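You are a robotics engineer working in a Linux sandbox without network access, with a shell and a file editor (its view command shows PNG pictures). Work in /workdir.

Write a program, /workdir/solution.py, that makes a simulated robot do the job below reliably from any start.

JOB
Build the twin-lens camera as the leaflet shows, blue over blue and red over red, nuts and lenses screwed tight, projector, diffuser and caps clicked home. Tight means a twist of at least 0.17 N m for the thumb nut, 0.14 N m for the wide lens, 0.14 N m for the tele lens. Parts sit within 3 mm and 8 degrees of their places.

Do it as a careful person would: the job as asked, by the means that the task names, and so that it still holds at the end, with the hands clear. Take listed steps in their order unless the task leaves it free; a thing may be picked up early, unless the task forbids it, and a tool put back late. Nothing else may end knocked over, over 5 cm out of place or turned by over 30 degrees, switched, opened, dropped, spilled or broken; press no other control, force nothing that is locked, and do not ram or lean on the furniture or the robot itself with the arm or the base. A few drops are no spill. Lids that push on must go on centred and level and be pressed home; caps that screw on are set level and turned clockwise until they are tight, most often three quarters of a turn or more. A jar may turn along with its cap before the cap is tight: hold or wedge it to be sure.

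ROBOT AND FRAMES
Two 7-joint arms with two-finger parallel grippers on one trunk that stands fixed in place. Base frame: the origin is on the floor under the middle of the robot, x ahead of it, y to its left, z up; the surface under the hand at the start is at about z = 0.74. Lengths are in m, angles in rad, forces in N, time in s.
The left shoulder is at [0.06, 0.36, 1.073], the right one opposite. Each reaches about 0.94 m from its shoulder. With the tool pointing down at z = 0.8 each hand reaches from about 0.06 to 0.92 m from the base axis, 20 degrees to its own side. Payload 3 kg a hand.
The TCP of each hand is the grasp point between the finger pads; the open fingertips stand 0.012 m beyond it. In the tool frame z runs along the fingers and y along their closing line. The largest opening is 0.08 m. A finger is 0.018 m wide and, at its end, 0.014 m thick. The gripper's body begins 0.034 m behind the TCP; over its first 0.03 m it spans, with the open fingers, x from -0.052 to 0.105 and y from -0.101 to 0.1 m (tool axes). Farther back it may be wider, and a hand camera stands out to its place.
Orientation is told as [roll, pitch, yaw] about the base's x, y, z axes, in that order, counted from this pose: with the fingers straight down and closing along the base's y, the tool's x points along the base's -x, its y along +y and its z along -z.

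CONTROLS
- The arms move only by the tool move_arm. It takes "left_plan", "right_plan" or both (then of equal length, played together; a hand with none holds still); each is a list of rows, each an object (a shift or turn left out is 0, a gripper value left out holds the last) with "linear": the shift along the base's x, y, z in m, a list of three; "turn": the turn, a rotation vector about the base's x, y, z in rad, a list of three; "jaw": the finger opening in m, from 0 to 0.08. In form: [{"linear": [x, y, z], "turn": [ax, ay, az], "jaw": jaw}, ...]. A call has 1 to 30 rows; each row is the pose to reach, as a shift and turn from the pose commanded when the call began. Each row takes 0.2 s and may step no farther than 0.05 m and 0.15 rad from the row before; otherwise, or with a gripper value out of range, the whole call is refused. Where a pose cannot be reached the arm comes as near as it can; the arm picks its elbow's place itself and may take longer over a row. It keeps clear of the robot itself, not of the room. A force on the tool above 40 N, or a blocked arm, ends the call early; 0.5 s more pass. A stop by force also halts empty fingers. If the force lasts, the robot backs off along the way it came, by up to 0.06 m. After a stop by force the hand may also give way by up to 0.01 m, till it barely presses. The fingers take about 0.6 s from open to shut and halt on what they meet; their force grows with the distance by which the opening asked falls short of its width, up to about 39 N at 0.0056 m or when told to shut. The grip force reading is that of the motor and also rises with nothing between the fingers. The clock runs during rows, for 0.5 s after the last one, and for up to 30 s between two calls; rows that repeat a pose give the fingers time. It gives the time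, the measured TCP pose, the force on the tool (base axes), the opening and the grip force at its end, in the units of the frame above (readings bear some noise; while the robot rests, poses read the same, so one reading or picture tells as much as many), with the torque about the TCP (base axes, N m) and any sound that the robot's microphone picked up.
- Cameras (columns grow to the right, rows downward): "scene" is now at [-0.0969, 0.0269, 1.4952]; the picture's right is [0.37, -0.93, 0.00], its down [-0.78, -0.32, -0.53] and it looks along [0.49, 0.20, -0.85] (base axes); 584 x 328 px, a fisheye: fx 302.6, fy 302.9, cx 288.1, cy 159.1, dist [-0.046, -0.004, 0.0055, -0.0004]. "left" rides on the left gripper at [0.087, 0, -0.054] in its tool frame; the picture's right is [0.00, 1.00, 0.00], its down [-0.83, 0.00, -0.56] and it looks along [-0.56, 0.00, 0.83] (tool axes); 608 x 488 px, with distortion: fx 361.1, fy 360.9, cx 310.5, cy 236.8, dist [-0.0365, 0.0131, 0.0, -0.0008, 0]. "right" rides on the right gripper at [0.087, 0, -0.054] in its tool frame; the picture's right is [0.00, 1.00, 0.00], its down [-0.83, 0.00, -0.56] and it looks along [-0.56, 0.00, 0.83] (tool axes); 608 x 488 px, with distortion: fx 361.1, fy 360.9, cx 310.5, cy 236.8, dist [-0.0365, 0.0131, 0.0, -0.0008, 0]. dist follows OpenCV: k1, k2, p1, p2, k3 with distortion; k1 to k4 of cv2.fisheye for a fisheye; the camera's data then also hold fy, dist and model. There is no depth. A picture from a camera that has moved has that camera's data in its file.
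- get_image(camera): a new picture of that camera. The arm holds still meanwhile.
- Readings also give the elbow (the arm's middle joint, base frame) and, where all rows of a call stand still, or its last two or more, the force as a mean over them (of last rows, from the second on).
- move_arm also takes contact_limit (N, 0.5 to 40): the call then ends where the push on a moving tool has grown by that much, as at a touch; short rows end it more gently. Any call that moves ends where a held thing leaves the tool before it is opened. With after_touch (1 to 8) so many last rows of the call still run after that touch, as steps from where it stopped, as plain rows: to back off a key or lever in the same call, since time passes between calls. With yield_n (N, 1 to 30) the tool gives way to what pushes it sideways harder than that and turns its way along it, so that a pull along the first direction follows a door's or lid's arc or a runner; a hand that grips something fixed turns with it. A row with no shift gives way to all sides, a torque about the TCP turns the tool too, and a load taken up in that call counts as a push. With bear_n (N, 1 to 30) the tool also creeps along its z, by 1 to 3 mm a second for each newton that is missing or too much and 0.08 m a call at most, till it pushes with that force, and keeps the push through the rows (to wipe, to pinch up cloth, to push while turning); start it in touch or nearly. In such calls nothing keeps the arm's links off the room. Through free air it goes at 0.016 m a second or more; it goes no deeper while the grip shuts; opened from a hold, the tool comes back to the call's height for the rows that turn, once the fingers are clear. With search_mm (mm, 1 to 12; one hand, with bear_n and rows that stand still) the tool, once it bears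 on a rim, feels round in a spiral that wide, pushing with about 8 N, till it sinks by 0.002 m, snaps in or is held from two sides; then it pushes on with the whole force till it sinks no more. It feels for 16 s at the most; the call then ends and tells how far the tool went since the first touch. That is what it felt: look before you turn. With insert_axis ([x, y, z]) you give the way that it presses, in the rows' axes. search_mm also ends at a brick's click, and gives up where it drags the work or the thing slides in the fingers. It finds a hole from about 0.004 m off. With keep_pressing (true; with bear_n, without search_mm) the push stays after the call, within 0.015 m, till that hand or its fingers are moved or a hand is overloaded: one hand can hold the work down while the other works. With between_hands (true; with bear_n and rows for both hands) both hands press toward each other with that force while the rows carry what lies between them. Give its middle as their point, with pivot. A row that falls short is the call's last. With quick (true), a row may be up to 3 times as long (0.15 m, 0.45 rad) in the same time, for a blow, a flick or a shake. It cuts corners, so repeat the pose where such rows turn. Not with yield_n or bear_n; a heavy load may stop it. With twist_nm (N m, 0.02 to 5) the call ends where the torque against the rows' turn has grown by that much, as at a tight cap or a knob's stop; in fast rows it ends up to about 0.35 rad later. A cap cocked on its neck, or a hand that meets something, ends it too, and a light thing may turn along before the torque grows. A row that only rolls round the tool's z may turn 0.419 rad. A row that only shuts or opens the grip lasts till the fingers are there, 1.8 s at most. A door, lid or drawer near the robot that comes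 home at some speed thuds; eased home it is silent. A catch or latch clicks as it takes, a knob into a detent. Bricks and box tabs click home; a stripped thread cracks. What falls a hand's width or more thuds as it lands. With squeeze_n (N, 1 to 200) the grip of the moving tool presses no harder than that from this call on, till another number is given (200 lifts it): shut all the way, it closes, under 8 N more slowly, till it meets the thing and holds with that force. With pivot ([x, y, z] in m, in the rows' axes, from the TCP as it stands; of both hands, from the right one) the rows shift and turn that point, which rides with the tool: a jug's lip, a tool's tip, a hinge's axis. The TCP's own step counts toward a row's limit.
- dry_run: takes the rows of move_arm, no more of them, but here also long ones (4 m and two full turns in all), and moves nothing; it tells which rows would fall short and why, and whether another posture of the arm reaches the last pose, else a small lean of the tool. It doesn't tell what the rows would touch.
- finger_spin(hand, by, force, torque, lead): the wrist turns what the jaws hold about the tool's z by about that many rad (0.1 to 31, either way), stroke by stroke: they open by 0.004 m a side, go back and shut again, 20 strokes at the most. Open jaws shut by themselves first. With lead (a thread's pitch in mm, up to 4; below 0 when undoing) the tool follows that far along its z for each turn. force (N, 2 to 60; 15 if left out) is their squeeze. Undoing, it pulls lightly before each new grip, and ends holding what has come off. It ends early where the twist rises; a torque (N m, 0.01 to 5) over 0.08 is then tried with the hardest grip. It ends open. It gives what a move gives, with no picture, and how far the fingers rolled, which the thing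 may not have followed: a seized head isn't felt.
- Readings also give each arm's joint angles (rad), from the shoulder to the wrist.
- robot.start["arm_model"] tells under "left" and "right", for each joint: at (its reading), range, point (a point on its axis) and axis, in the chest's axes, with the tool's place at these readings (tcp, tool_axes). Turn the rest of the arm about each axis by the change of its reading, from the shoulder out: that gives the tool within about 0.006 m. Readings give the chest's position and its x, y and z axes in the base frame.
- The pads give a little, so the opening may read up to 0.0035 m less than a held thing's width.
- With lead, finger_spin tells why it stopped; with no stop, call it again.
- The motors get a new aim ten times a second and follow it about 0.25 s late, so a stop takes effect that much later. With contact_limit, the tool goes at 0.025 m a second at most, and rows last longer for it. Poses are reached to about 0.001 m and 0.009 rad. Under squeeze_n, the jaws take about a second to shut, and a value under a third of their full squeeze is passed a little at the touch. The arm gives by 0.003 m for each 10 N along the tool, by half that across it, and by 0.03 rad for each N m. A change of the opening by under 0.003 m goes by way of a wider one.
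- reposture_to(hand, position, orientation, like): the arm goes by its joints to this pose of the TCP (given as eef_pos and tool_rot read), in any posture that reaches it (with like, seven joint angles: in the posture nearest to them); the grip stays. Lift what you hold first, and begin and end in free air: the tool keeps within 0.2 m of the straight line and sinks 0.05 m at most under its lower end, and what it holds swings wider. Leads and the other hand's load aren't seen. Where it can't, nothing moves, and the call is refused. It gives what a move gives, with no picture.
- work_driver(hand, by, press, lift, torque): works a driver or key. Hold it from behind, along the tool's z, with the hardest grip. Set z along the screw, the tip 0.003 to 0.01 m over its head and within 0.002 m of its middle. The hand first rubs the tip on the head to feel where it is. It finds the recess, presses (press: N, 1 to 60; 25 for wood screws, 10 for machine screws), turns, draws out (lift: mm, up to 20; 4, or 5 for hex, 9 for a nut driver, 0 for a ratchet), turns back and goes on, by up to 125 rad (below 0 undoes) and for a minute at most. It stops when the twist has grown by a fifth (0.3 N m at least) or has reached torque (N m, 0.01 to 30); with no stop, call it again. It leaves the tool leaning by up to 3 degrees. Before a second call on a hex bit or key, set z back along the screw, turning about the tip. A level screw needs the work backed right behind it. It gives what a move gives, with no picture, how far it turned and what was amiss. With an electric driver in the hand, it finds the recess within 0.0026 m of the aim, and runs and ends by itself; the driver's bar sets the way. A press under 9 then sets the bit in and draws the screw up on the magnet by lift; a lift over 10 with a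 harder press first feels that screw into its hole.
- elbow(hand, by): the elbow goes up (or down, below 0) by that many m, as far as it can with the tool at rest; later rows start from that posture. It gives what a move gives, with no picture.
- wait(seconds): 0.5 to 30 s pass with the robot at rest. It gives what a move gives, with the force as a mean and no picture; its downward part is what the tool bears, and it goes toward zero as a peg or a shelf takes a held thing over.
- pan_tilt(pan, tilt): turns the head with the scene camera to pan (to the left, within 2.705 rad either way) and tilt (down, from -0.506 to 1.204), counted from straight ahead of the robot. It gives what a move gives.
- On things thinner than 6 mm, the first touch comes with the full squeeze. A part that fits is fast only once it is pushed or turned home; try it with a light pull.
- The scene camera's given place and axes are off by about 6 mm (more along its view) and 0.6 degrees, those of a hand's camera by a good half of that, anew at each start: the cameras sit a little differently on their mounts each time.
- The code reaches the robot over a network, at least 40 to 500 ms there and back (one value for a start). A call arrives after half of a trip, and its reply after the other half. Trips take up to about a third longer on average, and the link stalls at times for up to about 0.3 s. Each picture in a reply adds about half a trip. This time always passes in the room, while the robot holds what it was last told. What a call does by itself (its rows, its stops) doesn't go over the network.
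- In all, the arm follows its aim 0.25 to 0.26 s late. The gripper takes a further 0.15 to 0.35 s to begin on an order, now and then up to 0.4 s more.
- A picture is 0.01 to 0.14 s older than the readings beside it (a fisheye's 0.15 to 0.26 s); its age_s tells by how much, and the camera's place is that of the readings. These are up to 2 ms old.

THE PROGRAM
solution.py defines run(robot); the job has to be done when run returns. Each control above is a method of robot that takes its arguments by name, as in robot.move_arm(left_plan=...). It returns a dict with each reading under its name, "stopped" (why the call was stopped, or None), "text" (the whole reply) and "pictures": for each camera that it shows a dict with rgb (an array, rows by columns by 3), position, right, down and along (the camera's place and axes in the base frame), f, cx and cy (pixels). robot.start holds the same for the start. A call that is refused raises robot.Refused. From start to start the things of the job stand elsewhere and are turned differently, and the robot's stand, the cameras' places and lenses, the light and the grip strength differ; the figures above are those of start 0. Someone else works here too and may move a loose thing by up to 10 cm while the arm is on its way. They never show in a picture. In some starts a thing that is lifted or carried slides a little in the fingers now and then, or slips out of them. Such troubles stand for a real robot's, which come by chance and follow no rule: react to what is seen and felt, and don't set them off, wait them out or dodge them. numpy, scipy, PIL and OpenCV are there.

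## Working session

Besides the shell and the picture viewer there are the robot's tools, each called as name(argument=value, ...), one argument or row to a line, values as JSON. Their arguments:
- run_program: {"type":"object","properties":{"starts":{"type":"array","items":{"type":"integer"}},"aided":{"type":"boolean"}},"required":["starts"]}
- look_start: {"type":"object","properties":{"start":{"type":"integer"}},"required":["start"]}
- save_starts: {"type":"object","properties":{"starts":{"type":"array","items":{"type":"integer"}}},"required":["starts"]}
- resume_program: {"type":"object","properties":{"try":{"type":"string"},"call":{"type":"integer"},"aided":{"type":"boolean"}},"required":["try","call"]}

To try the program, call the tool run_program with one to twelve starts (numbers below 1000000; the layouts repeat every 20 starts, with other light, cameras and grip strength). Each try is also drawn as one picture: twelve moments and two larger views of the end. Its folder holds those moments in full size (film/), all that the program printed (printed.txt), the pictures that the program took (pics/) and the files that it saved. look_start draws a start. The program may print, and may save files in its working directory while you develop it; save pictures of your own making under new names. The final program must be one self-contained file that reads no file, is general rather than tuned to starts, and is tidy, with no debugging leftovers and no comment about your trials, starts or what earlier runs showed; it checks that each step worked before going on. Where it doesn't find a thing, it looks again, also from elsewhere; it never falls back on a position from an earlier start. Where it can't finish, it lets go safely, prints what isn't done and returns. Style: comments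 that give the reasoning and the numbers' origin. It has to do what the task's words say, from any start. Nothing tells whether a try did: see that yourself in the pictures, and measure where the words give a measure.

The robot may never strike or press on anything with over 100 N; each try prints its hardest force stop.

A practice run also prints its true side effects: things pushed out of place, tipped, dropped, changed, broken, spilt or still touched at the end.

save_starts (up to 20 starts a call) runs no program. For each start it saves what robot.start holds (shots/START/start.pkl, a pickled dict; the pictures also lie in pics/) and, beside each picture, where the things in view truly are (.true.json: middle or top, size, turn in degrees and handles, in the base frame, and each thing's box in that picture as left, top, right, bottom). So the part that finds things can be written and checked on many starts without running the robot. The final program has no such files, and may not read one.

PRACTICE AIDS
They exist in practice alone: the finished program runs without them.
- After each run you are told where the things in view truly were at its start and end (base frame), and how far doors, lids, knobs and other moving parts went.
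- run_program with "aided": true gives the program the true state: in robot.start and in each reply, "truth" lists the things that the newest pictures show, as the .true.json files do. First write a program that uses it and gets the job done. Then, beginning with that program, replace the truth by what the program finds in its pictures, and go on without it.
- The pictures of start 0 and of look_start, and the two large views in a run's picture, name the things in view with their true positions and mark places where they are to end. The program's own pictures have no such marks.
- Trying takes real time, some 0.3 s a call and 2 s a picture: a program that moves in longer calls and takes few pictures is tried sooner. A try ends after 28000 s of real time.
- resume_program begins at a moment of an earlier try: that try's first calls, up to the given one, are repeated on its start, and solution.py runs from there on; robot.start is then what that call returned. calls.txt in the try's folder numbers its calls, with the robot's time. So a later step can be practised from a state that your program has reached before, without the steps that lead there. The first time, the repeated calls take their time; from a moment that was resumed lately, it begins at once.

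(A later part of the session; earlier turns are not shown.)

```bash
cd /workdir && cat src/p4* src/p5*
```

```text
# ---------------------------------------------------------------- moving

TOOL_DOWN = np.diag([-1.0, 1.0, -1.0])
# With the tool upright at the table's level an arm gets to 0.80 m from its shoulder.
REACH = 0.775
# The last joint has 5.72 rad; this much either way of its middle leaves a little for the elbow.
WRIST = 2.7


class Trouble(Exception):
    """A step went wrong; it may be tried again."""


def rotation(pose):
    return Rotation.from_euler("xyz", pose[3:]).as_matrix()


def hand_at(pose, opening=0.0):
    return fingers(pose[:3], rotation(pose) @ TOOL_DOWN, opening)


def raised(pose, by):
    return pose + np.r_[0, 0, by, 0, 0, 0]


def drawn_back(pose, by):
    """The pose so far back along the fingers."""
    return pose + np.r_[rotation(pose)[:, 2] * by, 0, 0, 0]


def pose_for(held, position, yaw):
    """The pose, at this yaw of the hand, in which a held part stands upright at position."""
    lean = np.cross(TOOL_DOWN @ held.axes[:, 2], UP)
    size = np.linalg.norm(lean) + 1e-9
    turn = rz(yaw) @ spin(lean / size * np.arcsin(min(size, 1)))
    roll, pitch, heading = Rotation.from_matrix(turn).as_euler("xyz")
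    return np.r_[position - turn @ TOOL_DOWN @ held.position, roll, pitch, yaw + wrap(heading - yaw)]


class Arm:
    """One arm. A pose is x, y, z, roll, pitch and yaw; the yaw counts on past half a turn."""

    def __init__(self, robot, side):
        self.robot, self.side, self.sign = robot, side, 1 if side == "left" else -1
        self.shoulder = np.array([0.06, 0.36 * self.sign, 1.073])
        self.held = None  # The part in the fingers, in the tool's axes.
        self.tint, self.heard = None, ""
        self.read(robot.start)
        picture = robot.start["pictures"][side]
        self.mount = np.r_[(picture["position"] - self.pose[:3]) @ camera_axes(picture), 0, 0, 0]

    def easy_yaw(self, point):
        """The yaw at the middle of the wrist's range, with the tool at this point."""
        return np.arctan2(*(point[:2] - self.shoulder[:2])[::-1]) - self.sign * np.pi / 4

    def wound(self, yaw, point):
        return self.easy_yaw(point) + wrap(yaw - self.easy_yaw(point))

    def reaches(self, pose):
        # The wrist stands 0.21 m behind the TCP, so leaning the hand back adds reach. Over 0.2 m
        # past the robot's middle it would meet the other, parked hand.
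        return (flat(drawn_back(pose, 0.21)[:3] - self.shoulder) < REACH
                and pose[1] * self.sign > -0.2 and abs(pose[5] - self.easy_yaw(pose)) < WRIST)

    def load(self, pose=None):
        return self.held.on(hand_at(self.pose if pose is None else pose))

    def read(self, reply):
        position, (roll, pitch, yaw) = (np.array(reply[f"{self.side}_{name}"])
                                        for name in ("eef_pos", "tool_rot"))
        self.pose = np.r_[position, roll, pitch, self.wound(yaw, position)]
        self.opening = reply[f"{self.side}_opening"]
        self.joints = np.array(reply[f"{self.side}_joint angles"])
        self.twist = reply[f"{self.side}_moment"][2]
        self.heard += "".join(line for line in reply["text"].splitlines() if "heard" in line)

    def rows(self, rows, **options):
        """Plays rows; tells whether they ran to their end."""
        try:
            reply = self.robot.move_arm(**{f"{self.side}_plan": rows}, **options)
        except self.robot.Refused as refusal:
            raise Trouble(f"a move was refused: {refusal}")
        self.read(reply)
        dbg_reply(self, reply, options)  #DBG
        if self.held and self.opening < GRIPS[self.held.kind].width - 5 * MM:
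            raise Trouble(f"the {self.held.kind} left the fingers")
        return not reply["stopped"]

    def move(self, *poses, step=0.045, jaw=None, **options):
        """Goes through the poses in straight lines; False if a touch ended the move."""
        path = [self.pose]
        for pose in poses:
            way = pose - path[-1]
            count = 1 + int(max(np.linalg.norm(way[:3]) / step, np.linalg.norm(way[3:]) / 0.13))
            path += list(path[-1] + way * np.arange(1, count + 1)[:, None] / count)
        grip = {} if jaw is None else {"jaw": jaw}
        # 24 rows turn by less than half a turn, so that their rotation vectors don't flip.
        for first in range(0, len(path) - 1, 24):
            start, *leg = path[first:first + 25]
            rows = [dict(linear=(pose[:3] - start[:3]).tolist(),
                         turn=turn_between(rotation(start), rotation(pose)).tolist(), **grip)
                    for pose in leg]
            if not self.rows(rows, **options):
                return False
            miss = self.pose - leg[-1]
            if np.linalg.norm(miss[:3]) > 10 * MM or np.linalg.norm(miss[3:]) > 0.06:
                raise Trouble(f"the {self.side} arm fell short of its aim")
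        return True

    def go(self, *poses, **options):
        """A move through what should be free air."""
        if not self.move(*poses, **options):
            raise Trouble(f"the {self.side} hand met something on its way")

    def unwind(self):
        """Turns of the hand wind joints 1 and 3 against each other, and the elbow then swings
        out sideways, where it may meet the room. This brings it back over the shoulder."""
        first, second, third, fourth, _, sixth, last = self.joints
        if abs(third) > 0.35 and abs(last + self.sign * np.pi / 4) < WRIST - 0.2:
            before = self.pose  #DBG
            try:
                self.read(self.robot.reposture_to(
                    hand=self.side, position=self.pose[:3].tolist(),
                    orientation=wrap(self.pose[3:]).tolist(),
                    like=[first + third, second, 0, fourth, 0, sixth, last]))
            except self.robot.Refused:
                dbg("  unwind refused")  #DBG
                pass
            dbg("  unwind", self.side, round(third, 2), "->", self.joints[2], (self.pose - before) * 1000)  #DBG

    def settle(self, pose):
        """Each move ends up to 1 mm off at random; small corrections take that out."""
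        for _ in range(4):
            miss = pose - self.pose
            if flat(miss) < 0.45 * MM and abs(miss[2]) < MM and abs(miss[3:]).max() < 0.008:
                break
            self.go(pose)

    def feel(self, pose, step=2 * MM):
        """Moves toward the pose until it touches; 2 mm a row keeps the late stop under 10 N."""
        return not self.move(pose, step=step, contact_limit=3)

    def shut(self, force):
        self.rows([{"jaw": 0}], squeeze_n=force)

    def open(self, opening):
        self.held = None
        self.rows([{"jaw": opening}])

    def look(self):
        # The hand creeps for a moment after a move, and a picture comes without readings.
        self.read(self.robot.wait(seconds=0.5))
        picture = self.robot.get_image(camera=self.side)["pictures"][self.side]
        view = View(picture, hand_at(self.pose, self.opening), self.mount, self.tint)
        self.tint = view.tint
        dbg_view(self, view)  #DBG
        return view


# ---------------------------------------------------------------- the bench

Grip = namedtuple("Grip", "tip width")
# How high over a part's foot the fingertips go, and how wide the part is there (mm). The tips
# are as low as lets them clear the part's neighbours once it is in place.
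GRIPS = {kind: Grip(tip * MM, width * MM) for kind, (tip, width) in {
    "board": (4, 26.6), "filter": (8, 19.4), "baffle": (12, 33), "projector": (13, 21.4),
    "spacer": (15, 15.4), "plate": (-4, 47.6), "nut": (6, 23.6), "diffuser": (9, 23),
    "wide": (26, 39.8), "tele": (46, 31), "blue cap": (2.5, 45.6), "red cap": (2.5, 36.6)}.items()}
TIP = 12 * MM
# The fingers stand this much wider than a part when they come down round it, or let go of it.
WIDE, AJAR = 14 * MM, 8 * MM
# The gripper as the other hand's camera shows it, 5 mm oversize: the slim body, the lump behind
# it, the camera on its stalk, the body's wider top, and the wrist.
BODY = [box((26, 106), -70, -29, ANY), box((29, 27), -70, -36, ANY, at=(-28, 0)),
        box((55, 20), -110, -37, ANY, at=(55, 0)), box((57, 106), -110, -65, ANY),
        box((85, 106), -250, -100, ANY)]
# The leaflet's face as measured in pictures: width, height, and how far it leans back (rad).
LEAFLET = 0.42, 0.265, 0.47
# A hand this high over the table passes over the leaflet.
OVERHEAD = 0.295


class Bench:
    """What is known of the table, and the moves and looks that depend on it."""

    def __init__(self, robot):
        self.arms = [Arm(robot, side) for side in ("left", "right")]
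        self.unparked = list(self.arms)
        self.table = 0.74
        self.ground = Ground(self.table)
        self.loose, self.work = [], []  # The work is the base and all that is fitted to it.
        self.fixed, self.leaflet = [], np.zeros((0, 3))
        self.shunned = []  # Poses that led to trouble.

    def things(self, near, without=None):
        """The known things that may be in the way of a hand or a look at this point."""
        return [thing for thing in self.loose + self.work + self.fixed if thing is not without
                and flat(thing.position - near[:3]) < 0.2 + thing.radius]

    def obstacles(self, without=None):
        rims = [thing.edges(thing.position + UP)[0][::2]
                for thing in self.loose + self.work + self.fixed if thing is not without]
        return np.vstack(rims + [self.leaflet])

    def gaps(self, pose, opening, points):
        """How much room the fingers' parts and the gripper's body have in this pose."""
        hand = hand_at(pose, opening)
        hand.solids = hand.solids + BODY
        return hand.gaps(points[np.hypot(*(points - pose[:3])[:, :2].T) < 0.25])

    def merit(self, arm, pose, opening, points):
        """Rates a pose by its room, up to 15 mm, then by the wrist's ease; None if it won't do."""
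        gaps = self.gaps(pose, opening, points)
        if gaps.min() < 0.5 * MM or not arm.reaches(pose):
            return None
        troubles = sum(flat(pose - bad) < 0.03 and abs(pose[5] - bad[5]) < 0.5
                       for bad in self.shunned)
        strain = abs(pose[5] - arm.easy_yaw(pose))
        return np.minimum(gaps, 15 * MM).sum() - strain ** 2 * MM - troubles * 0.05

    def travel(self, arm, pose, opening=None):
        """Takes one hand to the pose, with the other one out of its way."""
        for other in [a for a in self.unparked if a is not arm]:
            self.park(other)
        self.unparked = [arm]
        self.cross(arm, pose, opening)
        if arm.pose[2] > pose[2] + 3 * MM:
            arm.go(pose)

    def cross(self, arm, pose, opening=None):
        """Goes to the pose, or to above it, just high enough to clear everything by 15 mm."""
        points, start, end = self.obstacles(), arm.pose.copy(), pose.copy()
        way = end - start
        shares = np.linspace(0, 1, 2 + int(flat(way) / 0.015 + abs(way[5]) / 0.15))[:, None]

        def clear(pose):
            return (self.gaps(pose, max(arm.opening, opening or 0), points).min() > 15 * MM
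                    and (not arm.held or arm.load(pose).gaps(points).min() > 15 * MM))

        for level in np.arange(min(start[2], end[2]), 1.2, 0.01):
            start[2], end[2] = max(start[2], level), max(end[2], level)
            if all(clear(pose) for pose in start + shares * (end - start)):
                break
        arm.go(start, end, jaw=opening)
        arm.unwind()

    def park(self, arm):
        """Takes a hand up in front of its own shoulder, with its slim side to the other arm."""
        self.cross(arm, np.r_[0.6, 0.38 * arm.sign, self.table + 0.34, 0, 0, -arm.sign * np.pi / 2])

    def look(self, arm):
        view = arm.look()
        self.ground.add(view)
        return view

    def look_from(self, arm, pose, opening=None):
        """Looks from this pose, or from as near to it as reach and room allow."""
        pose, points = pose.copy(), self.obstacles()
        out = pose[:2] - arm.shoulder[:2]
        # Drawn in closer than 0.35 m, an arm throws its elbow out behind.
        pose[:2] = arm.shoulder[:2] + out * np.clip(flat(out), 0.35, REACH - 0.02) / flat(out)
        while self.gaps(pose, opening or arm.opening, points).min() < 15 * MM:
            pose = raised(pose, 0.01)
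        self.travel(arm, pose, opening)
        return self.look(arm)

    def nearest_arm(self, point):
        return min(self.arms, key=lambda arm: flat(point - arm.shoulder))

    # ------------------------------------------------------------ finding things

    def overviews(self, yaw):
        """Views of all that the arms reach. They slant by 23 degrees: steeper ones catch glare."""
        for arm, ys in zip(self.arms[::-1], ((-0.3, -0.08), (0.14, 0.36, 0.58))):
            for k, y in enumerate(ys):
                for x in (0.42, 0.55, 0.68)[::(-1) ** k]:
                    pose = np.r_[x, y, self.table + OVERHEAD, 0, 0.2, yaw * arm.sign]
                    yield arm, self.look_from(arm, pose, 0.08)

    def views_round(self, point):
        """Views of a point's surroundings from three sides, and then of the whole table."""
        arm = self.nearest_arm(point)
        for turn in (0, 2, -2):
            yaw = arm.easy_yaw(point) + turn
            yield self.look_from(arm, np.r_[point + rz(yaw) @ (0, 0, 0.19), 0, 0.1, yaw], 0.08)
        for yaw in (0, -1):
            yield from (view for _, view in self.overviews(yaw))

    def survey(self, wanted):
        """Finds the wanted things and the leaflet, and calibrates both cameras on the way."""
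        views, sightings = [], []
        for yaw in (0, -1.2, 1):
            for arm, view in self.overviews(yaw):
                views.append((arm, view))
                sightings += detect(view, MODELS, self.table)
            if not self.take_stock(sightings, wanted):
                break
        if not self.work:
            raise Trouble("the base was not found")
        for arm in self.arms:
            self.calibrate(arm)
        self.ground, sightings = Ground(self.table), []
        for arm, view in views:
            view.remount(arm.mount)
            self.ground.add(view)
            sightings += detect(view, MODELS, self.table)
        base = self.work
        self.take_stock(sightings, wanted)
        self.work = base
        dbg_stock(self, sightings)  #DBG

    def take_stock(self, sightings, wanted):
        """Sets up the bench from the sightings; tells how many things are missing."""
        things = elect(sightings, wanted)
        self.work = [thing for thing in things if thing.kind == "base"]
        self.loose = [thing for thing in things if thing.kind != "base"]
        self.fixed = [Thing("rails", thing.position - UP * PLATE_REST * MM, thing.axes, RAILS)
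                      for thing in things if thing.kind == "plate"]
        edge = self.ground.leaflet()
        if edge:
            (middle, heading), (width, height, lean) = edge, LEAFLET
            _, side, up = grid([0], np.linspace(-width / 2, width / 2, 43),
                               np.linspace(0, height, 40)).T
            self.leaflet = middle + np.c_[up * np.tan(lean), side, up] @ rz(heading).T
        return len(wanted) - len(things)

    def calibrate(self, arm):
        """Finds how the camera sits on the hand, from eight views round the base or a part."""
        thing = self.work[0]
        if flat(thing.position - arm.shoulder) > REACH - 0.05:
            thing = min(self.loose, key=lambda t: abs(flat(t.position - arm.shoulder) - 0.62))
        for _ in range(3):
            views = []
            for k, turn in enumerate(np.linspace(2.2, -2.2, 8)):
                yaw = arm.easy_yaw(thing.position) + turn
                aside = (0, 0.05 * (-1) ** k, 0.13 + 0.03 * (k % 3 == 0))
                views.append(self.look_from(arm, np.r_[thing.position + rz(yaw) @ aside, 0, 0, yaw],
                                            0.08))
            mount, found, share = fit_mount(views, thing, arm.mount,
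                                            self.things(thing.position, thing))
            dbg("calibrate", arm.side, thing.kind, mount * 1000, found.position * 1000, share)  #DBG
            if share > 0.6:
                arm.mount = mount
                if thing is self.work[0]:
                    self.work, self.table = [found], found.position[2]
                return
            thing = self.find_work()[0] if thing is self.work[0] else self.seek(thing.kind, thing)
        raise Trouble(f"the {arm.side} camera could not be calibrated")

    def seek(self, kind, lost=None):
        """Finds a part that is not where it was, and puts it on the bench's list."""
        self.loose = [thing for thing in self.loose if thing is not lost]
        for view in self.views_round((lost or self.work[0]).position):
            known = self.loose + self.work
            found = [(score, thing) for score, thing in detect(view, [kind], self.table, known)
                     if all(footprint_gap(other, thing.position) > 3 * MM for other in known)]
            dbg("seek", kind, [(round(s, 2), t.position * 1000) for s, t in found])  #DBG
            if found:
                self.loose.append(max(found, key=lambda sighting: sighting[0])[1])
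                return self.loose[-1]
        raise Trouble(f"no {kind} was found")

    def follow_work(self, view, others, reach=8 * MM, swing=0.06):
        """Updates the work's place, since it slides at a light push; False if it is not seen."""
        whole = merged(self.work)
        others = others + [t for t in self.things(whole.position) if t not in self.work]
        found, score = locate(view, whole, reach, others, swing)
        dbg("  work", (found.position - whole.position) * 1000, round(found.yaw - whole.yaw, 4), round(score, 2))  #DBG
        if score > 0.6:
            self.work = [thing.within(whole).on(found) for thing in self.work]
        return score > 0.6

    def find_work(self):
        for view in self.views_round(self.work[0].position):
            if self.follow_work(view, [], 0.12, 0.5) and self.follow_work(view, []):
                return self.work
        raise Trouble("the base was not found again")

    # ------------------------------------------------------------ choosing grips

    def grips(self, arm, part, leans=(0,)):
        """The poses in which the arm can take the part, with their merits, the best first."""
        grip, points, found = GRIPS[part.kind], self.obstacles(part), []
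        yaws, offsets = np.arange(0, 6.2, np.pi / 24), [0]
        if part.kind == "plate":
            # Only across its width, and anywhere between its rails.
            yaws, offsets = (0, np.pi), np.arange(-48, 49, 12) * MM
        for yaw, lean, offset in grid(part.yaw + np.array(yaws), leans, offsets):
            # A leaning finger's corner, 9 mm off its middle, hangs lower than its tip would.
            position = part.point([offset, 0, grip.tip + TIP + 9 * MM * abs(lean)])
            position[2] = max(position[2], self.table + TIP + 2 * MM)
            pose = np.r_[position, 0, lean, arm.wound(yaw, position)]
            merit = self.merit(arm, pose, grip.width + WIDE, points)
            if merit is not None:
                found.append((merit - 0.03 * abs(lean) - 0.5 * abs(offset), pose))
        return sorted(found, key=lambda option: -option[0])

    def free_places(self, part, arms):
        """Places on bare table that these arms reach: the roomiest and nearest first."""
        bare = cv2.distanceTransform(self.ground.bare.astype(np.uint8), cv2.DIST_L2, 5)
        spots = self.ground.cells[::4, ::4][bare[::4, ::4] * Ground.CELL > part.radius + 0.015]
        for arm in arms:
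            spots = spots[abs(np.hypot(*(spots - arm.shoulder)[:, :2].T) - 0.53) < 0.2]
        room = cKDTree(self.obstacles(part)[:, :2]).query(spots[:, :2])[0] - part.radius
        merits = np.minimum(room, 0.07) - 0.1 * np.hypot(*(spots - part.position)[:, :2].T)
        return [spots[k] for k in np.argsort(-merits) if room[k] > 0.02]
```

```bash
cd /workdir && cat src/p6* dev/debug.py dev/util.py dev/vis.py dev/pics.py dev/ed.py build.sh
```

```text
# ---------------------------------------------------------------- the job

Step = namedtuple("Step", "kind host x z mouth click thread twist", defaults=(False, 0, 0))
# The leaflet's steps. Each part goes on its host, x mm along the base, its foot z mm over the
# table; mouth mm higher it first meets what guides it. A thread takes it down the last so many
# mm, and twist is the least that counts as tight (N m).
EYES, STUDS = (-EYE_X, EYE_X), (-STUD_X, STUD_X)
STEPS = ([Step("board", "base", x, 22, 7.2) for x in EYES]
         + [Step("filter", "board", x, 30.7, 5.5) for x in EYES]
         + [Step("baffle", "board", x, 24, 21) for x in EYES]
         + [Step("projector", "base", 0, 19.3, 7, click=True)]
         + [Step("spacer", "base", x, 18, 45) for x in STUDS]
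         + [Step("plate", "base", 0, 48, 15)]
         + [Step("nut", "base", x, 54, 9, thread=5.7, twist=0.17) for x in STUDS]
         + [Step("diffuser", "plate", 0, 49, 5.2, click=True),
            Step("wide", "plate", -EYE_X, 54, 4.3, thread=4.3, twist=0.14),
            Step("tele", "plate", EYE_X, 54, 4.3, thread=4.3, twist=0.14),
            Step("blue cap", "wide", -EYE_X, 84.5, 9.8, click=True),
            Step("red cap", "tele", EYE_X, 104.5, 9.7, click=True)])
PITCH = 1 * MM
# Squeezes (N): parts slide in the fingers under 15 N; 200 stands for the hardest grip.
FIRM, HARDEST = 28, 200


class Job(Bench):
    """Builds the camera with the arm that reaches it best; the other one hands parts over."""

    def prepare(self):
        self.survey(["base"] + [step.kind for step in STEPS])
        large = [thing for thing in self.work + self.loose if thing.kind in ("base", "plate")]
        self.builder, self.helper = sorted(
            self.arms, key=lambda arm: max(flat(t.position - arm.shoulder) for t in large))

    def do(self, step):
        """Carries out one step, with up to six tries."""
        for tries_left in reversed(range(6)):
            try:
                self.fetch(step)
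                self.insert(step)
                if step.thread:
                    self.screw(step)
                self.confirm(step)
                return
            except Trouble as trouble:
                print(f"{step.kind}: {trouble}")
                self.recover()
                if not tries_left:
                    raise

    def host(self, step):
        place = self.work[0].point([step.x * MM, 0, 0])
        return min((thing for thing in self.work if thing.kind == step.host),
                   key=lambda thing: flat(thing.position - place))

    def seat(self, step):
        """The step's part as it is to end."""
        host = self.host(step)
        x, y, _ = host.point([step.x * MM if host.kind in ("base", "plate") else 0, 0, 0])
        return Thing(step.kind, [x, y, self.table + step.z * MM], rz(self.work[0].yaw))

    def seating(self, step, held, yaw, height=0):
        """The pose that brings a held part so many mm over its seat, as near this yaw as fits."""
        seat = self.seat(step)
        if step.kind in KEYED:
            part = held.on(hand_at(pose_for(held, seat.position, yaw)))
            yaw += wrap(seat.yaw - part.yaw, KEYED[step.kind])
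        return pose_for(held, seat.position + UP * height * MM, yaw)

    def seatings(self, step, held):
        """The yaws at which the builder can seat a held part, with their merits, the best first."""
        arm, points, found = self.builder, self.obstacles(), []
        for turn in np.arange(-WRIST, WRIST, 1.3 if step.kind in KEYED else 0.1):
            pose = self.seating(step, held, arm.easy_yaw(self.seat(step).position) + turn)
            merit = self.merit(arm, pose, GRIPS[step.kind].width + AJAR, points)
            if merit is not None:
                found.append((merit, pose[5]))
        return sorted(found, reverse=True)

    # ------------------------------------------------------------ taking parts

    def fetch(self, step):
        """Ends with the step's part in the builder's fingers, held upright."""
        for _ in range(6):
            parts = [thing for thing in self.loose if thing.kind == step.kind]
            part = min(parts or [self.seek(step.kind)],
                       key=lambda thing: flat(thing.position - self.seat(step).position))
            grips = self.grips(self.builder, part)
            if part.kind in KEYED:
                grips = [(merit + seatings[0][0], pose) for merit, pose in grips
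                         if (seatings := self.seatings(step, part.within(hand_at(pose))))]
            if grips:
                if self.pick(self.builder, part, max(grips, key=lambda grip: grip[0])[1]):
                    return
                continue
            # It is too far off or hemmed in: it has to be moved, or else a neighbour first.
            nearest = sorted(self.loose, key=lambda thing: flat(thing.position - part.position))
            if not any(self.shift(thing) for thing in nearest[:3]):
                raise Trouble(f"there is no room to take the {part.kind}")
        raise Trouble(f"the {step.kind} could not be taken")

    def shift(self, part):
        """Has either arm, leaning if need be, move a part to a free place; False if neither can."""
        grips = [(merit, arm, pose) for arm in self.arms
                 for merit, pose in self.grips(arm, part, np.linspace(-0.45, 0.45, 7))[:1]]
        if grips:
            _, arm, pose = max(grips, key=lambda grip: grip[0])
            if self.pick(arm, part, pose):
                self.set_down(arm)
        return bool(grips)

    def pick(self, arm, part, pose):
        """Takes the part in about this pose. False if it is elsewhere; it is then found anew."""
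        grip, others = GRIPS[part.kind], self.things(part.position, part)
        self.aim = pose
        offset, turn = pose[:3] - part.position, pose[5] - part.yaw
        # Two looks, the second with the fingertips just over the part: it may be moved any time.
        over = part.height - offset[2] + TIP + 5 * MM
        self.travel(arm, drawn_back(pose, over + 0.03), grip.width + WIDE)
        for reach in (10 * MM, 3 * MM):
            found, score = locate(self.look(arm), part, reach, others)
            dbg("  pick", part.kind, (found.position - part.position) * 1000, round(score, 2), dbg_truth(found))  #DBG
            if score < GOOD_MATCH:
                self.seek(part.kind, part)
                return False
            self.loose[self.loose.index(part)], part = found, found
            pose = np.r_[part.position + offset, pose[3:5],
                         pose[5] + wrap(part.yaw + turn - pose[5], np.pi / 2)]
            if reach > 3 * MM:
                arm.go(drawn_back(pose, over))
        arm.settle(drawn_back(pose, over))
        if arm.feel(pose, 3 * MM):
            raise Trouble(f"the hand met something beside the {part.kind}")
        arm.settle(pose)
        arm.shut(FIRM)
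        found, score = locate(self.look(arm), part, 2 * MM, others)
        if abs(arm.opening - grip.width + MM) > 3 * MM or score < 0.5:
            raise Trouble(f"the {part.kind} is not well between the fingers")
        self.loose.remove(part)
        arm.held = found.within(hand_at(arm.pose))
        # The pads centre and square the part along their closing line.
        arm.held.position[1] = 0
        dbg("  held", found.within(hand_at(arm.pose)).position * 1000, arm.opening, round(score, 2), dbg_truth(found))  #DBG
        arm.go(drawn_back(arm.pose, 0.02), step=0.01)
        return True

    def set_down(self, arm):
        """Stands the held part on a free place where the builder can take it upright."""
        part, points = arm.load(), self.obstacles()
        for place in self.free_places(part, {arm, self.builder})[:40]:
            poses = [pose_for(arm.held, place, arm.easy_yaw(place) + turn)
                     for turn in np.arange(-2.4, 2.5, 0.3)]
            merits = [self.merit(arm, pose, arm.opening + AJAR, points) for pose in poses]
            options = [(merit, pose) for merit, pose in zip(merits, poses) if merit is not None]
            if options and self.grips(self.builder, Thing(part.kind, place)):
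                break
        else:
            raise Trouble(f"there is no free place for the {part.kind}")
        self.aim = pose = max(options, key=lambda option: option[0])[1]
        dbg("  set down", arm.side, part.kind, pose)  #DBG
        self.travel(arm, raised(pose, 0.015))
        arm.feel(raised(pose, -6 * MM))
        part = arm.load()
        self.loose.append(Thing(part.kind, [*part.position[:2], self.table], rz(part.yaw)))
        self.let_go(arm, part)

    def let_go(self, arm, part):
        arm.open(GRIPS[part.kind].width + AJAR)
        arm.go(drawn_back(arm.pose, part.height - GRIPS[part.kind].tip + 0.02), step=0.015)

    # ------------------------------------------------------------ fitting parts

    def stroke_range(self, step):
        """The widest span of yaws through which the open hand can turn at the step's seat."""
        yaws = np.sort([yaw for _, yaw in self.seatings(step, self.builder.held)])
        spans = np.split(yaws, 1 + np.flatnonzero(np.diff(yaws) > 0.15))
        span = max(spans, key=len)
        if len(span) < 3:
            raise Trouble(f"there is no room to turn the {step.kind}")
        return span[0], span[-1]

    def insert(self, step):
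        """Sets the held part on its seat, or on the start of its thread."""
        arm = self.builder
        seatings = self.seatings(step, arm.held)
        if not seatings:
            raise Trouble(f"there is no room to seat the {step.kind}")
        yaw = self.stroke_range(step)[1] - 0.15 if step.thread else seatings[0][1]

        def above(height):
            return self.seating(step, arm.held, yaw, height)

        self.aim = above(0)
        if step.kind == "plate":
            # From straight above, the plate hides all of the base.
            aside = rz(yaw) @ (0, 0.06, 0)
            aside *= -np.sign(aside @ (self.aim[:3] - arm.shoulder))
            view = self.look_from(arm, above(step.mouth + 20) + np.r_[aside, 0, 0, 0])
            if not self.follow_work(view, [arm.load()]):
                self.find_work()
        self.travel(arm, above(step.mouth + 14))
        arm.feel(above(step.mouth + 3), 4 * MM)
        view = self.look(arm)
        self.check_grip(view)
        if step.kind != "plate":
            if not self.follow_work(view, [arm.load()]):
                raise Trouble("the base is not where it was")
            self.refine_host(step, view)
        arm.settle(above(step.mouth + 2))
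        dbg("  aim", dbg_truth(arm.load()), dbg_truth(self.work[0]))  #DBG
        arm.heard = ""

        def short():
            return (arm.load().position[2] - self.seat(step).position[2]) / MM - step.thread

        arm.feel(above(step.thread - 2))
        dbg("  touch", round(short(), 1), arm.heard)  #DBG
        if short() > 1.5:
            arm.rows([{}] * 2, bear_n=8, search_mm=4)
            dbg("  search", round(short(), 1), arm.heard)  #DBG
        if step.click:
            for force in (14, 24):
                if "snap" not in arm.heard:
                    arm.shut(HARDEST)
                    arm.rows([{}] * 8, bear_n=force)
                    dbg("  press", force, round(short(), 1), arm.heard)  #DBG
            if "snap" not in arm.heard:
                raise Trouble(f"the {step.kind} did not click")
        elif short() > 2:
            raise Trouble(f"the {step.kind} did not go in")

    def check_grip(self, view):
        """Measures whether the held part has slid between the pads."""
        arm = self.builder
        part = arm.load()
        (found,), share = fit(view, [part], (MM, 0, MM, 0, 0.03, 0), self.work, view.hand.axes)
        dbg("  grip", (found.position - part.position) @ view.hand.axes * 1000, np.degrees(turn_between(part.axes, found.axes) @ view.hand.axes)[1].round(1), round(share, 2), round(match(view, found, self.work), 2), dbg_truth(part))  #DBG

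    def refine_host(self, step, view):
        """A host has up to 1 mm of play on the base, so it is measured by itself as well."""
        host = self.host(step)
        others = [thing for thing in self.work if thing is not host] + [self.builder.load()]
        (found,), share = fit(view, [host], spread_of(host, 0.5 * MM, 0.004), others,
                              widths=(2, 1.5))
        dbg("  host", (found.position - host.position) * 1000, round(found.yaw - host.yaw, 4), round(share, 2))  #DBG
        if share > 0.5:
            self.work[self.work.index(host)] = found

    def roll(self, by, **options):
        """Rolls the builder's hand about the vertical in the longest rows allowed."""
        count = 1 + int(abs(by) / 0.4)
        return self.builder.rows([{"turn": [0, 0, by * (k + 1) / count]} for k in range(count)],
                                 **options)

    def screw(self, step):
        """Turns the part down its thread stroke by stroke, and then tight."""
        arm, (low, high) = self.builder, self.stroke_range(step)
        width, full = GRIPS[step.kind].width, 2 * np.pi * step.thread * MM / PITCH
        start, turned = arm.pose.copy(), 0
        arm.held = None
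        while turned < 1.6 * full:
            before = arm.pose[5]
            free = self.roll(low - before, twist_nm=0.12, **({} if turned else {"bear_n": 3}))
            turned += before - arm.pose[5]
            dbg("  stroke", round(turned, 1), free, arm.twist, (arm.pose - start)[:3] * 1000)  #DBG
            seated = not free or arm.twist > 0.1
            centre = np.r_[self.seat(step).position[:2], start[2] - min(turned, full) * PITCH / 2 / np.pi, 0, 0, high]
            centre[:2] = start[:2]
            arm.open(width + AJAR)
            self.roll(high - arm.pose[5])
            arm.settle(centre)
            if seated:
                tight, more = self.tighten(step, low)
                turned += more
                if tight:
                    if turned < full - 4 * np.pi:
                        raise Trouble(f"the {step.kind} bound early")
                    return
            arm.shut(16)
        raise Trouble(f"the {step.kind} did not get tight")

    def tighten(self, step, low):
        """Turns on in small steps until the twist stays well over the least that is asked."""
        arm = self.builder
        zero = np.mean([arm.robot.wait(seconds=0.5)[f"{arm.side}_moment"][2] for _ in range(3)])
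        arm.shut(HARDEST)
        start, twists = arm.pose[5], []
        while arm.pose[5] > low + 0.05 and len(twists) < 30:
            self.roll(-0.05)
            twists.append(arm.twist - zero)
            if min(twists[-3:]) > 1.5 * step.twist and len(twists) > 2:
                break
            if max(twists[-8:]) < 0.07 and len(twists) > 7:
                break
        dbg("  tighten", round(zero, 3), np.round(twists, 2).tolist(), arm.heard)  #DBG
        return len(twists) > 2 and min(twists[-3:]) > 1.25 * step.twist, start - arm.pose[5]

    def confirm(self, step):
        """Lets go, and sees that the part sits in its place."""
        arm = self.builder
        self.let_go(arm, self.seat(step))
        view = self.look(arm)
        if not self.follow_work(view, [self.seat(step)]):
            self.find_work()
        seat = self.seat(step)
        (found,), share = fit(view, [seat], spread_of(seat, MM, 0.01), self.work)
        score = match(view, found, self.work)
        dbg("  confirm", step.kind, (found.position - seat.position) * 1000, round(found.yaw - seat.yaw, 4), round(share, 2), round(score, 2), dbg_truth(found), dbg_truth(self.work[0]))  #DBG
        if flat(found.position - seat.position) > 2 * MM or share < 0.4:
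            raise Trouble(f"the {step.kind} is not in its place")
        self.work.append(found)

    def recover(self):
        """Gets a hand out of wherever a step ended, and a part in it back onto the table."""
        self.shunned.append(self.aim)
        for arm in self.unparked:
            if arm.held and arm.opening < GRIPS[arm.held.kind].width - 5 * MM:
                lost = arm.load()
                arm.open(0.03)
                self.loose.append(Thing(lost.kind, [*lost.position[:2], self.table], rz(lost.yaw)))
            elif not arm.held:
                arm.open(min(0.08, arm.opening + AJAR))
            arm.move(drawn_back(arm.pose, 0.05), step=0.01)
            if arm.held:
                self.set_down(arm)


def run(robot):
    job, steps = Job(robot), list(STEPS)
    try:
        job.prepare()
        while steps:
            dbg("==", steps[0].kind, steps[0].x)  #DBG
            job.do(steps[0])
            steps.pop(0)
    except Trouble as trouble:
        print(f"Stopped: {trouble}. Not done: {', '.join(step.kind for step in steps)}.")
    try:
        for arm in job.unparked:
            job.park(arm)
    except Trouble as trouble:
        print(f"The hands are not parked: {trouble}.")
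    if not steps:
        print("The camera is built.")


# ---- development only
import pickle, time
np.set_printoptions(precision=1, suppress=True, linewidth=200)
DBG = {"n": 0, "t": 0, "truth": [], "t0": time.time()}
NAMES = {'base':'camera base','board':'sensor board','filter':'filter cell','baffle':'light baffle','spacer':'spacer','plate':'front plate','nut':'thumb nut','projector':'dot projector','diffuser':'diffuser','wide':'wide lens','tele':'tele lens','blue cap':'lens cap','red cap':'lens cap'}
def dbg(*a): print(f"[{DBG['n']} {DBG['t']:.0f}s]", *a, flush=True)
def dbg_reply(arm, reply, options):
    s = reply["stopped"]
    if s and not any(w in s for w in ("as much as was asked", "twist", "torque")): dbg("  STOP", s[:150], np.r_[arm.pose[:3] * 1000, np.degrees(arm.pose[3:])])
    for l in reply["text"].splitlines():
        if "heard" in l and "snap" not in l: dbg("  HEARD", l)
def dbg_view(arm, view): view.n = DBG["n"]; DBG.setdefault("views", {})[view.n] = view if DBG.get("keep") else None
def dbg_truth(thing):
    T = [t for t in DBG["truth"] if t["name"] == NAMES[thing.kind]]
    if not T: return ""
    c = thing.point([0, 0, thing.height / 2])
    t = min(T, key=lambda t: np.linalg.norm(c - t["centre"]))
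    return f"T{(np.array(t['centre']) - c) * 1000}" + (f"tilt{t['tilt']}" if t["tilt"] else "")
def dbg_stock(bench, sightings):
    for c in bench.work + bench.loose:
        s = [round(s, 2) for s, t in sightings if t.kind == c.kind and flat(t.position - c.position) < .012]
        dbg("  stock", c.kind, c.position * 1000, round(np.degrees(c.yaw)), sorted(s)[::-1])
    dbg("  wrong", [(round(s, 2), t.kind) for s, t in sightings if not any(c.kind == t.kind and flat(c.position - t.position) < .012 for c in bench.work + bench.loose)], "leaflet", bench.leaflet[[0, -40]] * 1000 if len(bench.leaflet) else None)
class Log:
    def __init__(s, robot): s._r = robot; s.start = robot.start; s.Refused = robot.Refused
    def __getattr__(s, name):
        f = getattr(s._r, name)
        def g(**k):
            r = f(**k); DBG["n"] += 1; DBG["t"] = r.get("time_s", DBG["t"])
            if name == "get_image": DBG["truth"] = r.get("truth") or []
            if not DBG.get("replay"):
                e = {a: b for a, b in r.items() if a != "pictures"}
                e["pictures"] = {c: {a: b for a, b in p.items() if a != "rgb"} for c, p in r.get("pictures", {}).items()}
                with open("log.pkl", "ab") as o: pickle.dump((DBG["n"], name, k, e), o)
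            return r
        return g
_run = run
def run(robot):
    if not DBG.get("replay"):
        st = dict(robot.start); st["pictures"] = {c: {a: b for a, b in p.items() if a != "rgb"} for c, p in st["pictures"].items()}
        pickle.dump(st, open("start.pkl", "wb"))
    _run(Log(robot))
    dbg("real time", round(time.time() - DBG["t0"]), "cpu", round(time.process_time()))
import pickle, numpy as np, cv2, glob
def readlog(d,pics=True):
    if not d.startswith('/'): d=sorted(glob.glob('/workdir/runs/'+d+'*'))[0]
    out=[]
    with open(d+'/log.pkl','rb') as f:
        while True:
            try: out.append(pickle.load(f))
            except EOFError: break
    files={c:sorted((f for f in glob.glob('%s/pics/*_%s.png'%(d,c)) if '/000_' not in f),key=lambda f:int(f.split('/')[-1].split('_')[0])) for c in('left','right','scene')}
    for n,name,k,e in out:
        for c,p in e.get('pictures',{}).items():
            if 'rgb' not in p and pics: p['rgb']=cv2.imread(files[c].pop(0))[...,::-1]
    return out
def up(i,k): return cv2.resize(i,None,fx=k,fy=k,interpolation=cv2.INTER_CUBIC)
def gam(i,g=0.7): return (255*(i/255.)**g).astype(np.uint8)
def save(name,rgb): cv2.imwrite('/tmp/'+name+'.png',np.ascontiguousarray(rgb[...,::-1]))
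def grid(ims,n):
    ims=list(ims)
    while len(ims)%n: ims.append(np.zeros_like(ims[0]))
    return np.vstack([np.hstack(ims[k:k+n]) for k in range(0,len(ims),n)])
import sys; sys.path.insert(0,'/workdir/dev')
from util import *
import json
exec(compile(''.join(open(f).read() for f in sorted(glob.glob('/workdir/src/p*.py'))+['/workdir/dev/debug.py']),'/workdir/solution.py','exec'))
np.set_printoptions(precision=2,suppress=True,linewidth=200)
TOOL0=np.diag([-1.,1,-1])
import util
def hand_of(e,h):
    return fingers(np.array(e[h+'_eef_pos']),Rotation.from_euler('xyz',e[h+'_tool_rot']).as_matrix()@TOOL0,e[h+'_opening'])
def logviews(run,mount=None,lo=0,hi=10**9):
    """views of a log: (n, side, view, truth)"""
    out=[]; last=None; tint={}; m0={}
    for n,name,k,e in readlog(run):
        if name=='get_image':
            h=k['camera']
            if h=='scene': continue
            p=e['pictures'][h]; hand=hand_of(last,h)
            if h not in m0: m0[h]=np.r_[(np.array(p['position'])-hand.position)@camera_axes(p),0,0,0]
            if not lo<=n<=hi and h in tint: continue
            v=View(p,hand,(mount or {}).get(h,m0[h]),tint.get(h)); tint[h]=v.tint; v.m0=m0[h]; v.n=n; v.side=h; v.truth=e.get('truth')
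            if lo<=n<=hi: out.append(v)
        elif 'left_eef_pos' in e: last=e
    return out
def draw(v,things,others=[],k=3,crop=True,pad=25,width=2,size=None):
    im=gam(up(v.rgb.astype(np.uint8),k),0.65).copy()
    for t in things:
        P,T=t.edges(v.position); vis=v.cast([v.hand]+things+others,P-v.position)[0]>0.995
        for u in v.project(P[vis]): cv2.circle(im,tuple(np.rint((u+.5)*k-.5).astype(int).tolist()),1+(k>3),(255,255,0),-1)
    if crop:
        u=np.vstack([v.project(t.corners()) for t in things]); c=(u.min(0)+u.max(0))/2*k
        s=size or int((u.max(0)-u.min(0)).max()*k+pad)
        im=cv2.getRectSubPix(im,(s,s),tuple(c))
    return np.ascontiguousarray(im[::-1,::-1])
import sys; sys.path.insert(0,'/workdir/dev')
from util import *
L=readlog(sys.argv[1]); lo=int(sys.argv[2]) if len(sys.argv)>2 else 0; hi=int(sys.argv[3]) if len(sys.argv)>3 else 10**9
full=len(sys.argv)>4
ims=[]
for n,name,k,e in L:
    if name=='get_image' and lo<=n<=hi:
        i=list(e['pictures'].values())[0]['rgb'][::-1,::-1]
        i=cv2.resize(i,(456,366),interpolation=cv2.INTER_AREA) if full else i[:300,130:470]
        ims.append(cv2.putText(np.ascontiguousarray(gam(i,0.75)),str(n),(4,14),0,0.5,(255,255,0)))
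    if e.get('stopped') and 'passed its limit' in e['stopped']: print(n,e['stopped'][:90],e['left_eef_pos'],e['left_tool_rot'])
save('a',grid(ims,4 if full else 5))
def ed(path, *pairs):
    path='/workdir/src/'+path if not path.startswith('/') else path
    s=open(path).read()
    for a,b in zip(pairs[::2],pairs[1::2]):
        assert s.count(a)==1,(s.count(a),a)
        s=s.replace(a,b)
    open(path,'w').write(s)
def between(path,a,b,new):
    path='/workdir/src/'+path
    s=open(path).read(); assert s.count(a)==1,a
    i=s.index(a); j=s.index(b,i) if b else len(s)
    open(path,'w').write(s[:i]+new+s[j:])
#!/bin/bash
# ./build.sh [final]
cd /workdir
if [ "$1" = final ]; then cat src/p*.py | grep -v '#DBG$' > solution.py; else cat src/p*.py dev/debug.py $1 > solution.py; fi
python -m py_compile solution.py && wc -l solution.py; rm -rf __pycache__
```

```bash
cd /workdir && cat runs/018_start118/printed.txt | cut -c1-220; ls runs/018_start118
```

```text
[69 98s]   unwind left 0.42 -> 0.096 [ 0.  -0.5 -0.3  1.   0.   4. ]
[77 105s] calibrate left base [ -1.1 -39.4 -91.5  -1.3   4.7   0.5] [539.  202.5 740.7] 0.8143669985775249
[95 132s]   unwind right -0.36 -> -0.122 [ 0.8 -0.7  0.4 -1.   2.   2. ]
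[103 139s] calibrate right nut [ -1.3 -40.5 -95.2  -3.7  -1.6  -0.6] [441.2 115.8 739.8] 0.8252595155709342
[103 139s]   stock base [539.  202.5 740.7] -94 [0.92, 0.88, 0.88, 0.86]
[103 139s]   stock plate [596.4 531.8 754.7] -115 [0.96, 0.96, 0.95, 0.94, 0.94, 0.88, 0.87, 0.85, 0.82, 0.79]
[103 139s]   stock nut [607.2 -43.2 740.7] 0 [1.0, 0.99, 0.99, 0.98, 0.98, 0.98, 0.98, 0.97, 0.96, 0.95]
[103 139s]   stock spacer [581.3  28.8 740.7] 0 [0.98, 0.97, 0.96, 0.94, 0.9, 0.89, 0.89, 0.87, 0.86]
[103 139s]   stock nut [441.  115.  740.7] 0 [1.0, 0.99, 0.99, 0.99, 0.98, 0.97, 0.96]
[103 139s]   stock filter [647.8 295.1 740.7] 0 [0.96, 0.92, 0.91, 0.91, 0.91, 0.9, 0.87, 0.86, 0.83]
[103 139s]   stock red cap [701.2 -46.5 740.7] 0 [0.96, 0.95, 0.95, 0.94, 0.93, 0.92, 0.92]
[103 139s]   stock wide [661.6 120.8 740.7] 0 [0.92, 0.91, 0.89, 0.88, 0.85, 0.83, 0.83]
[103 139s]   stock projector [ 494.5 -119.2  740.7] 0 [0.95, 0.94, 0.92, 0.9, 0.87, 0.83]
[103 139s]   stock spacer [701.2 175.5 740.7] 0 [0.93, 0.93, 0.9, 0.89, 0.87, 0.82]
[103 139s]   stock baffle [481.9 413.8 740.7] 0 [0.95, 0.95, 0.94, 0.91, 0.91]
[103 139s]   stock diffuser [456.9 231.8 740.7] 0 [1.0, 0.99, 0.99, 0.99]
[103 139s]   stock filter [442.7 285.7 740.7] 0 [0.94, 0.92, 0.87, 0.85, 0.84]
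[103 139s]   stock tele [474.7  42.8 740.7] 0 [0.9, 0.88, 0.88, 0.88]
[103 139s]   stock board [368.5 143.1 740.7] -46 [0.9, 0.89, 0.84]
[103 139s]   stock blue cap [336.5  53.1 740.7] 0 [0.99, 0.98]
[103 139s]   stock board [384.1 340.  740.7] 41 [0.91, 0.91, 0.79]
[103 139s]   stock baffle [408.7 477.2 740.7] 0 [0.91, 0.91]
[103 139s]   wrong [(0.79, 'diffuser'), (0.86, 'diffuser'), (0.9, 'diffuser'), (0.79, 'nut'), (0.79, 'nut'), (0.84, 'diffuser'), (0.74, 'diffuser'), (0.8, 'nut'), (0.85, 'diffuser'), (0.89, 'diffuser'), (0.8, 'nut'), (0.
 [736.  508.  740.7]]
[103 139s] == board -50
[105 166s]   unwind right -0.67 -> -0.276 [ 0.5  0.9  0.1  0.   0.  -2. ]
[108 170s]   pick board [-0.6  0.9  0. ] 0.91 T[ 0.5  0.1 -0.7]
[111 172s]   pick board [-0.2 -0.2  0. ] 0.92 T[ 0.7  0.3 -0.7]
[119 179s]   held [-0.3 -0.  16.8] 0.0258 0.9 T[ 0.6  0.6 -0.7]
[125 186s]   grip [ 0.2 -0.  -0.1] -0.3 0.39 0.51 T[-0.2  0.5 -0.9]
[125 186s]   work [-0.2 -2.3  0. ] -0.0032 0.91
[125 186s]   host [-0.  -0.1  0. ] 0.0005 0.57
[129 190s]   aim T[-1.6  2.3  0.5] T[ 0.2  2.9 -0.9]
[130 191s]   touch 5.8 
[131 208s]   search -1.4 
[135 212s]   work [2.5 2.4 0. ] -0.0414 0.86
[135 212s]   confirm board [-0.4  0.3  0. ] -0.0099 0.2 0.57 T[-4.1 -4.6 -1.7]tilt7 T[-0.2 -0.5 -0.9]
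board: the board is not in its place
[140 219s]   pick board [-1.   1.7  0. ] 0.94 T[-0.5  0.3 -0.7]
[143 221s]   pick board [0.2 0.2 0. ] 0.92 T[-0.7  0.1 -0.7]
[152 229s]   held [-0.6  0.  16.5] 0.0262 0.93 T[ 0.   0.1 -0.7]
[158 236s]   grip [-0.1  0.  -0. ] -1.8 0.72 0.95 T[-0.3 -0.  -0.8]tilt4
[158 236s]   work [-0.1 -0.5  0. ] -0.0011 0.96
[158 236s]   host [ 0.  -0.1  0. ] -0.0001 0.71
[162 240s]   aim T[-1.3  0.2  2.7]tilt4 T[-0.1  0.1 -0.9]
[163 241s]   touch 10.8 
[164 258s]   search 11.3 
board: the board did not go in
[165 260s]   set down left board [ 0.4  0.2  0.8  0.   0.  -1.3]
[172 270s]   pick board [-0.4  1.   0. ] 0.93 T[-0.2  0.4 -0.7]
[175 272s]   pick board [ 0.  -0.2  0. ] 0.94 T[-0.2  0.6 -0.7]
[187 283s]   held [-0.5  0.1 16. ] 0.0264 0.91 T[-0.2  0.6 -0.7]
[193 293s]   grip [ 0.3 -0.  -0.1] 0.9 0.6 0.68 T[-0.4 -1.1 -0.5]tilt1
[193 293s]   work [0.2 0.5 0. ] 0.0041 0.77
[193 293s]   host [0. 0. 0.] 0.0 0.79
[197 296s]   aim T[-1.9 -0.1  2.2]tilt1 T[-0.3 -0.4 -0.9]
[198 297s]   touch 11.2 
[199 314s]   search 11.6 
board: the board did not go in
[200 316s]   set down left board [ 0.4  0.2  0.8  0.   0.  -1.3]
[208 332s]   pick board [0.1 0.3 0. ] 0.95 T[-0.  -0.2 -0.7]
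[211 334s]   pick board [ 0.2 -0.   0. ] 0.94 T[-0.3 -0.2 -0.7]
[216 339s]   held [-0.7  0.3 16.7] 0.0262 0.9 T[-0.6 -0.2 -0.7]
[222 346s]   grip [ 0.  -0.   0.4] 1.2 0.28 0.56 T[-0.8  0.4 -1.3]
[222 346s]   work [ 0.1 -0.3  0. ] 0.0002 0.88
[222 346s]   host [-0.  0.  0.] -0.0 0.54
[226 349s]   aim T[-2.5 -0.6  2.2] T[-0.4 -0.1 -0.9]
[227 350s]   touch 11.5 
[228 367s]   search 10.9 
board: the board did not go in
[229 369s]   set down left board [ 0.4  0.2  0.8 -0.   0.  -1.3]
[236 379s]   pick board [0.1 1.2 0. ] 0.92 T[-0.4  0.  -0.7]
[239 381s]   pick board [ 0.3 -0.2  0. ] 0.94 T[-0.7  0.3 -0.7]
[248 390s]   held [-0.3  0.3 16.2] 0.0258 0.88 T[-0.5  0.2 -0.7]
[251 398s]   unwind left 0.39 -> 0.206 [ 0.2 -0.2 -0.1  0.   0.   1. ]
[255 401s]   grip [ 0.1 -0.   0. ] 0.6 0.64 0.72 T[-0.  -0.1 -0.9]
[255 401s]   work [-0.3 -0.1  0. ] 0.0098 0.86
[255 401s]   host [-0.1 -0.   0. ] -0.0001 0.5
[259 405s]   aim T[-0.3  0.6  1.8] T[-0.2 -0.  -0.9]
[260 406s]   touch 11.5 
[261 423s]   search 11.4 
board: the board did not go in
[262 424s]   set down left board [ 0.4  0.2  0.8 -0.  -0.  -1.3]
[269 438s]   pick board [ 0.7 -1.   0. ] 0.87 T[ 0.5 -0.2 -0.7]
[272 440s]   pick board [-0.1 -0.1  0. ] 0.91 T[ 0.6 -0.1 -0.7]
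[281 449s]   held [ 0.3 -0.1 16.4] 0.026 0.87 T[ 0.4  0.8 -0.7]
[287 456s]   grip [ 0.7 -0.  -0.4] -0.6 0.34 0.54 T[-0.8  0.3 -0.8]
[287 456s]   work [-0.1  0.4  0. ] -0.0157 0.91
[287 456s]   host [0. 0. 0.] 0.0 0.79
[291 459s]   aim T[-3.1 -0.6  2.2] T[-0.1 -0.4 -0.9]
[292 460s]   touch 11.4 
[293 477s]   search 11.0 
board: the board did not go in
[294 479s]   set down left board [ 0.4  0.2  0.8  0.   0.  -1.3]
Stopped: the board did not go in. Not done: board, board, filter, filter, baffle, baffle, projector, spacer, spacer, plate, nut, nut, diffuser, wide, tele, blue cap, red cap.
[300 490s]   unwind left -0.37 -> -0.367 [-0.2 -0.5 -0.1  1.   0.   2. ]
[300 490s] real time 640 cpu 54
calls.txt
film
film.png
log.pkl
pics
printed.txt
solution.py
start.pkl
```

```bash
cd /workdir/dev && python pics.py 018 104 200 full && sed -n 118,166p ../runs/018_start118/calls.txt | cut -c1-260
```

```text
118 179.4 s wait
119 179.4 s get_image
120 180.8 s move_arm
121 183.3 s move_arm
122 184.1 s move_arm
123 185.2 s move_arm
124 186.3 s wait
125 186.4 s get_image
126 187.4 s move_arm
127 188.2 s move_arm
128 188.9 s move_arm
129 189.7 s move_arm
130 191.1 s move_arm
131 208.2 s move_arm
132 210.0 s move_arm
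133 211.0 s move_arm
134 212.1 s wait
135 212.1 s get_image
136 213.5 s move_arm
137 215.3 s move_arm
138 217.8 s move_arm
139 218.9 s wait
140 219.0 s get_image
141 219.9 s move_arm
142 221.0 s wait
143 221.1 s get_image
144 222.0 s move_arm
145 222.7 s move_arm
146 223.5 s move_arm
147 224.3 s move_arm
148 226.0 s move_arm
149 226.8 s move_arm
150 228.4 s move_arm
151 229.4 s wait
152 229.5 s get_image
153 230.8 s move_arm
154 233.1 s move_arm
155 233.9 s move_arm
156 235.2 s move_arm
157 236.3 s wait
158 236.4 s get_image
159 237.4 s move_arm
160 238.1 s move_arm
161 238.9 s move_arm
162 240.0 s move_arm
163 241.0 s move_arm
164 257.9 s move_arm
165 259.5 s move_arm
166 261.6 s move_arm
```

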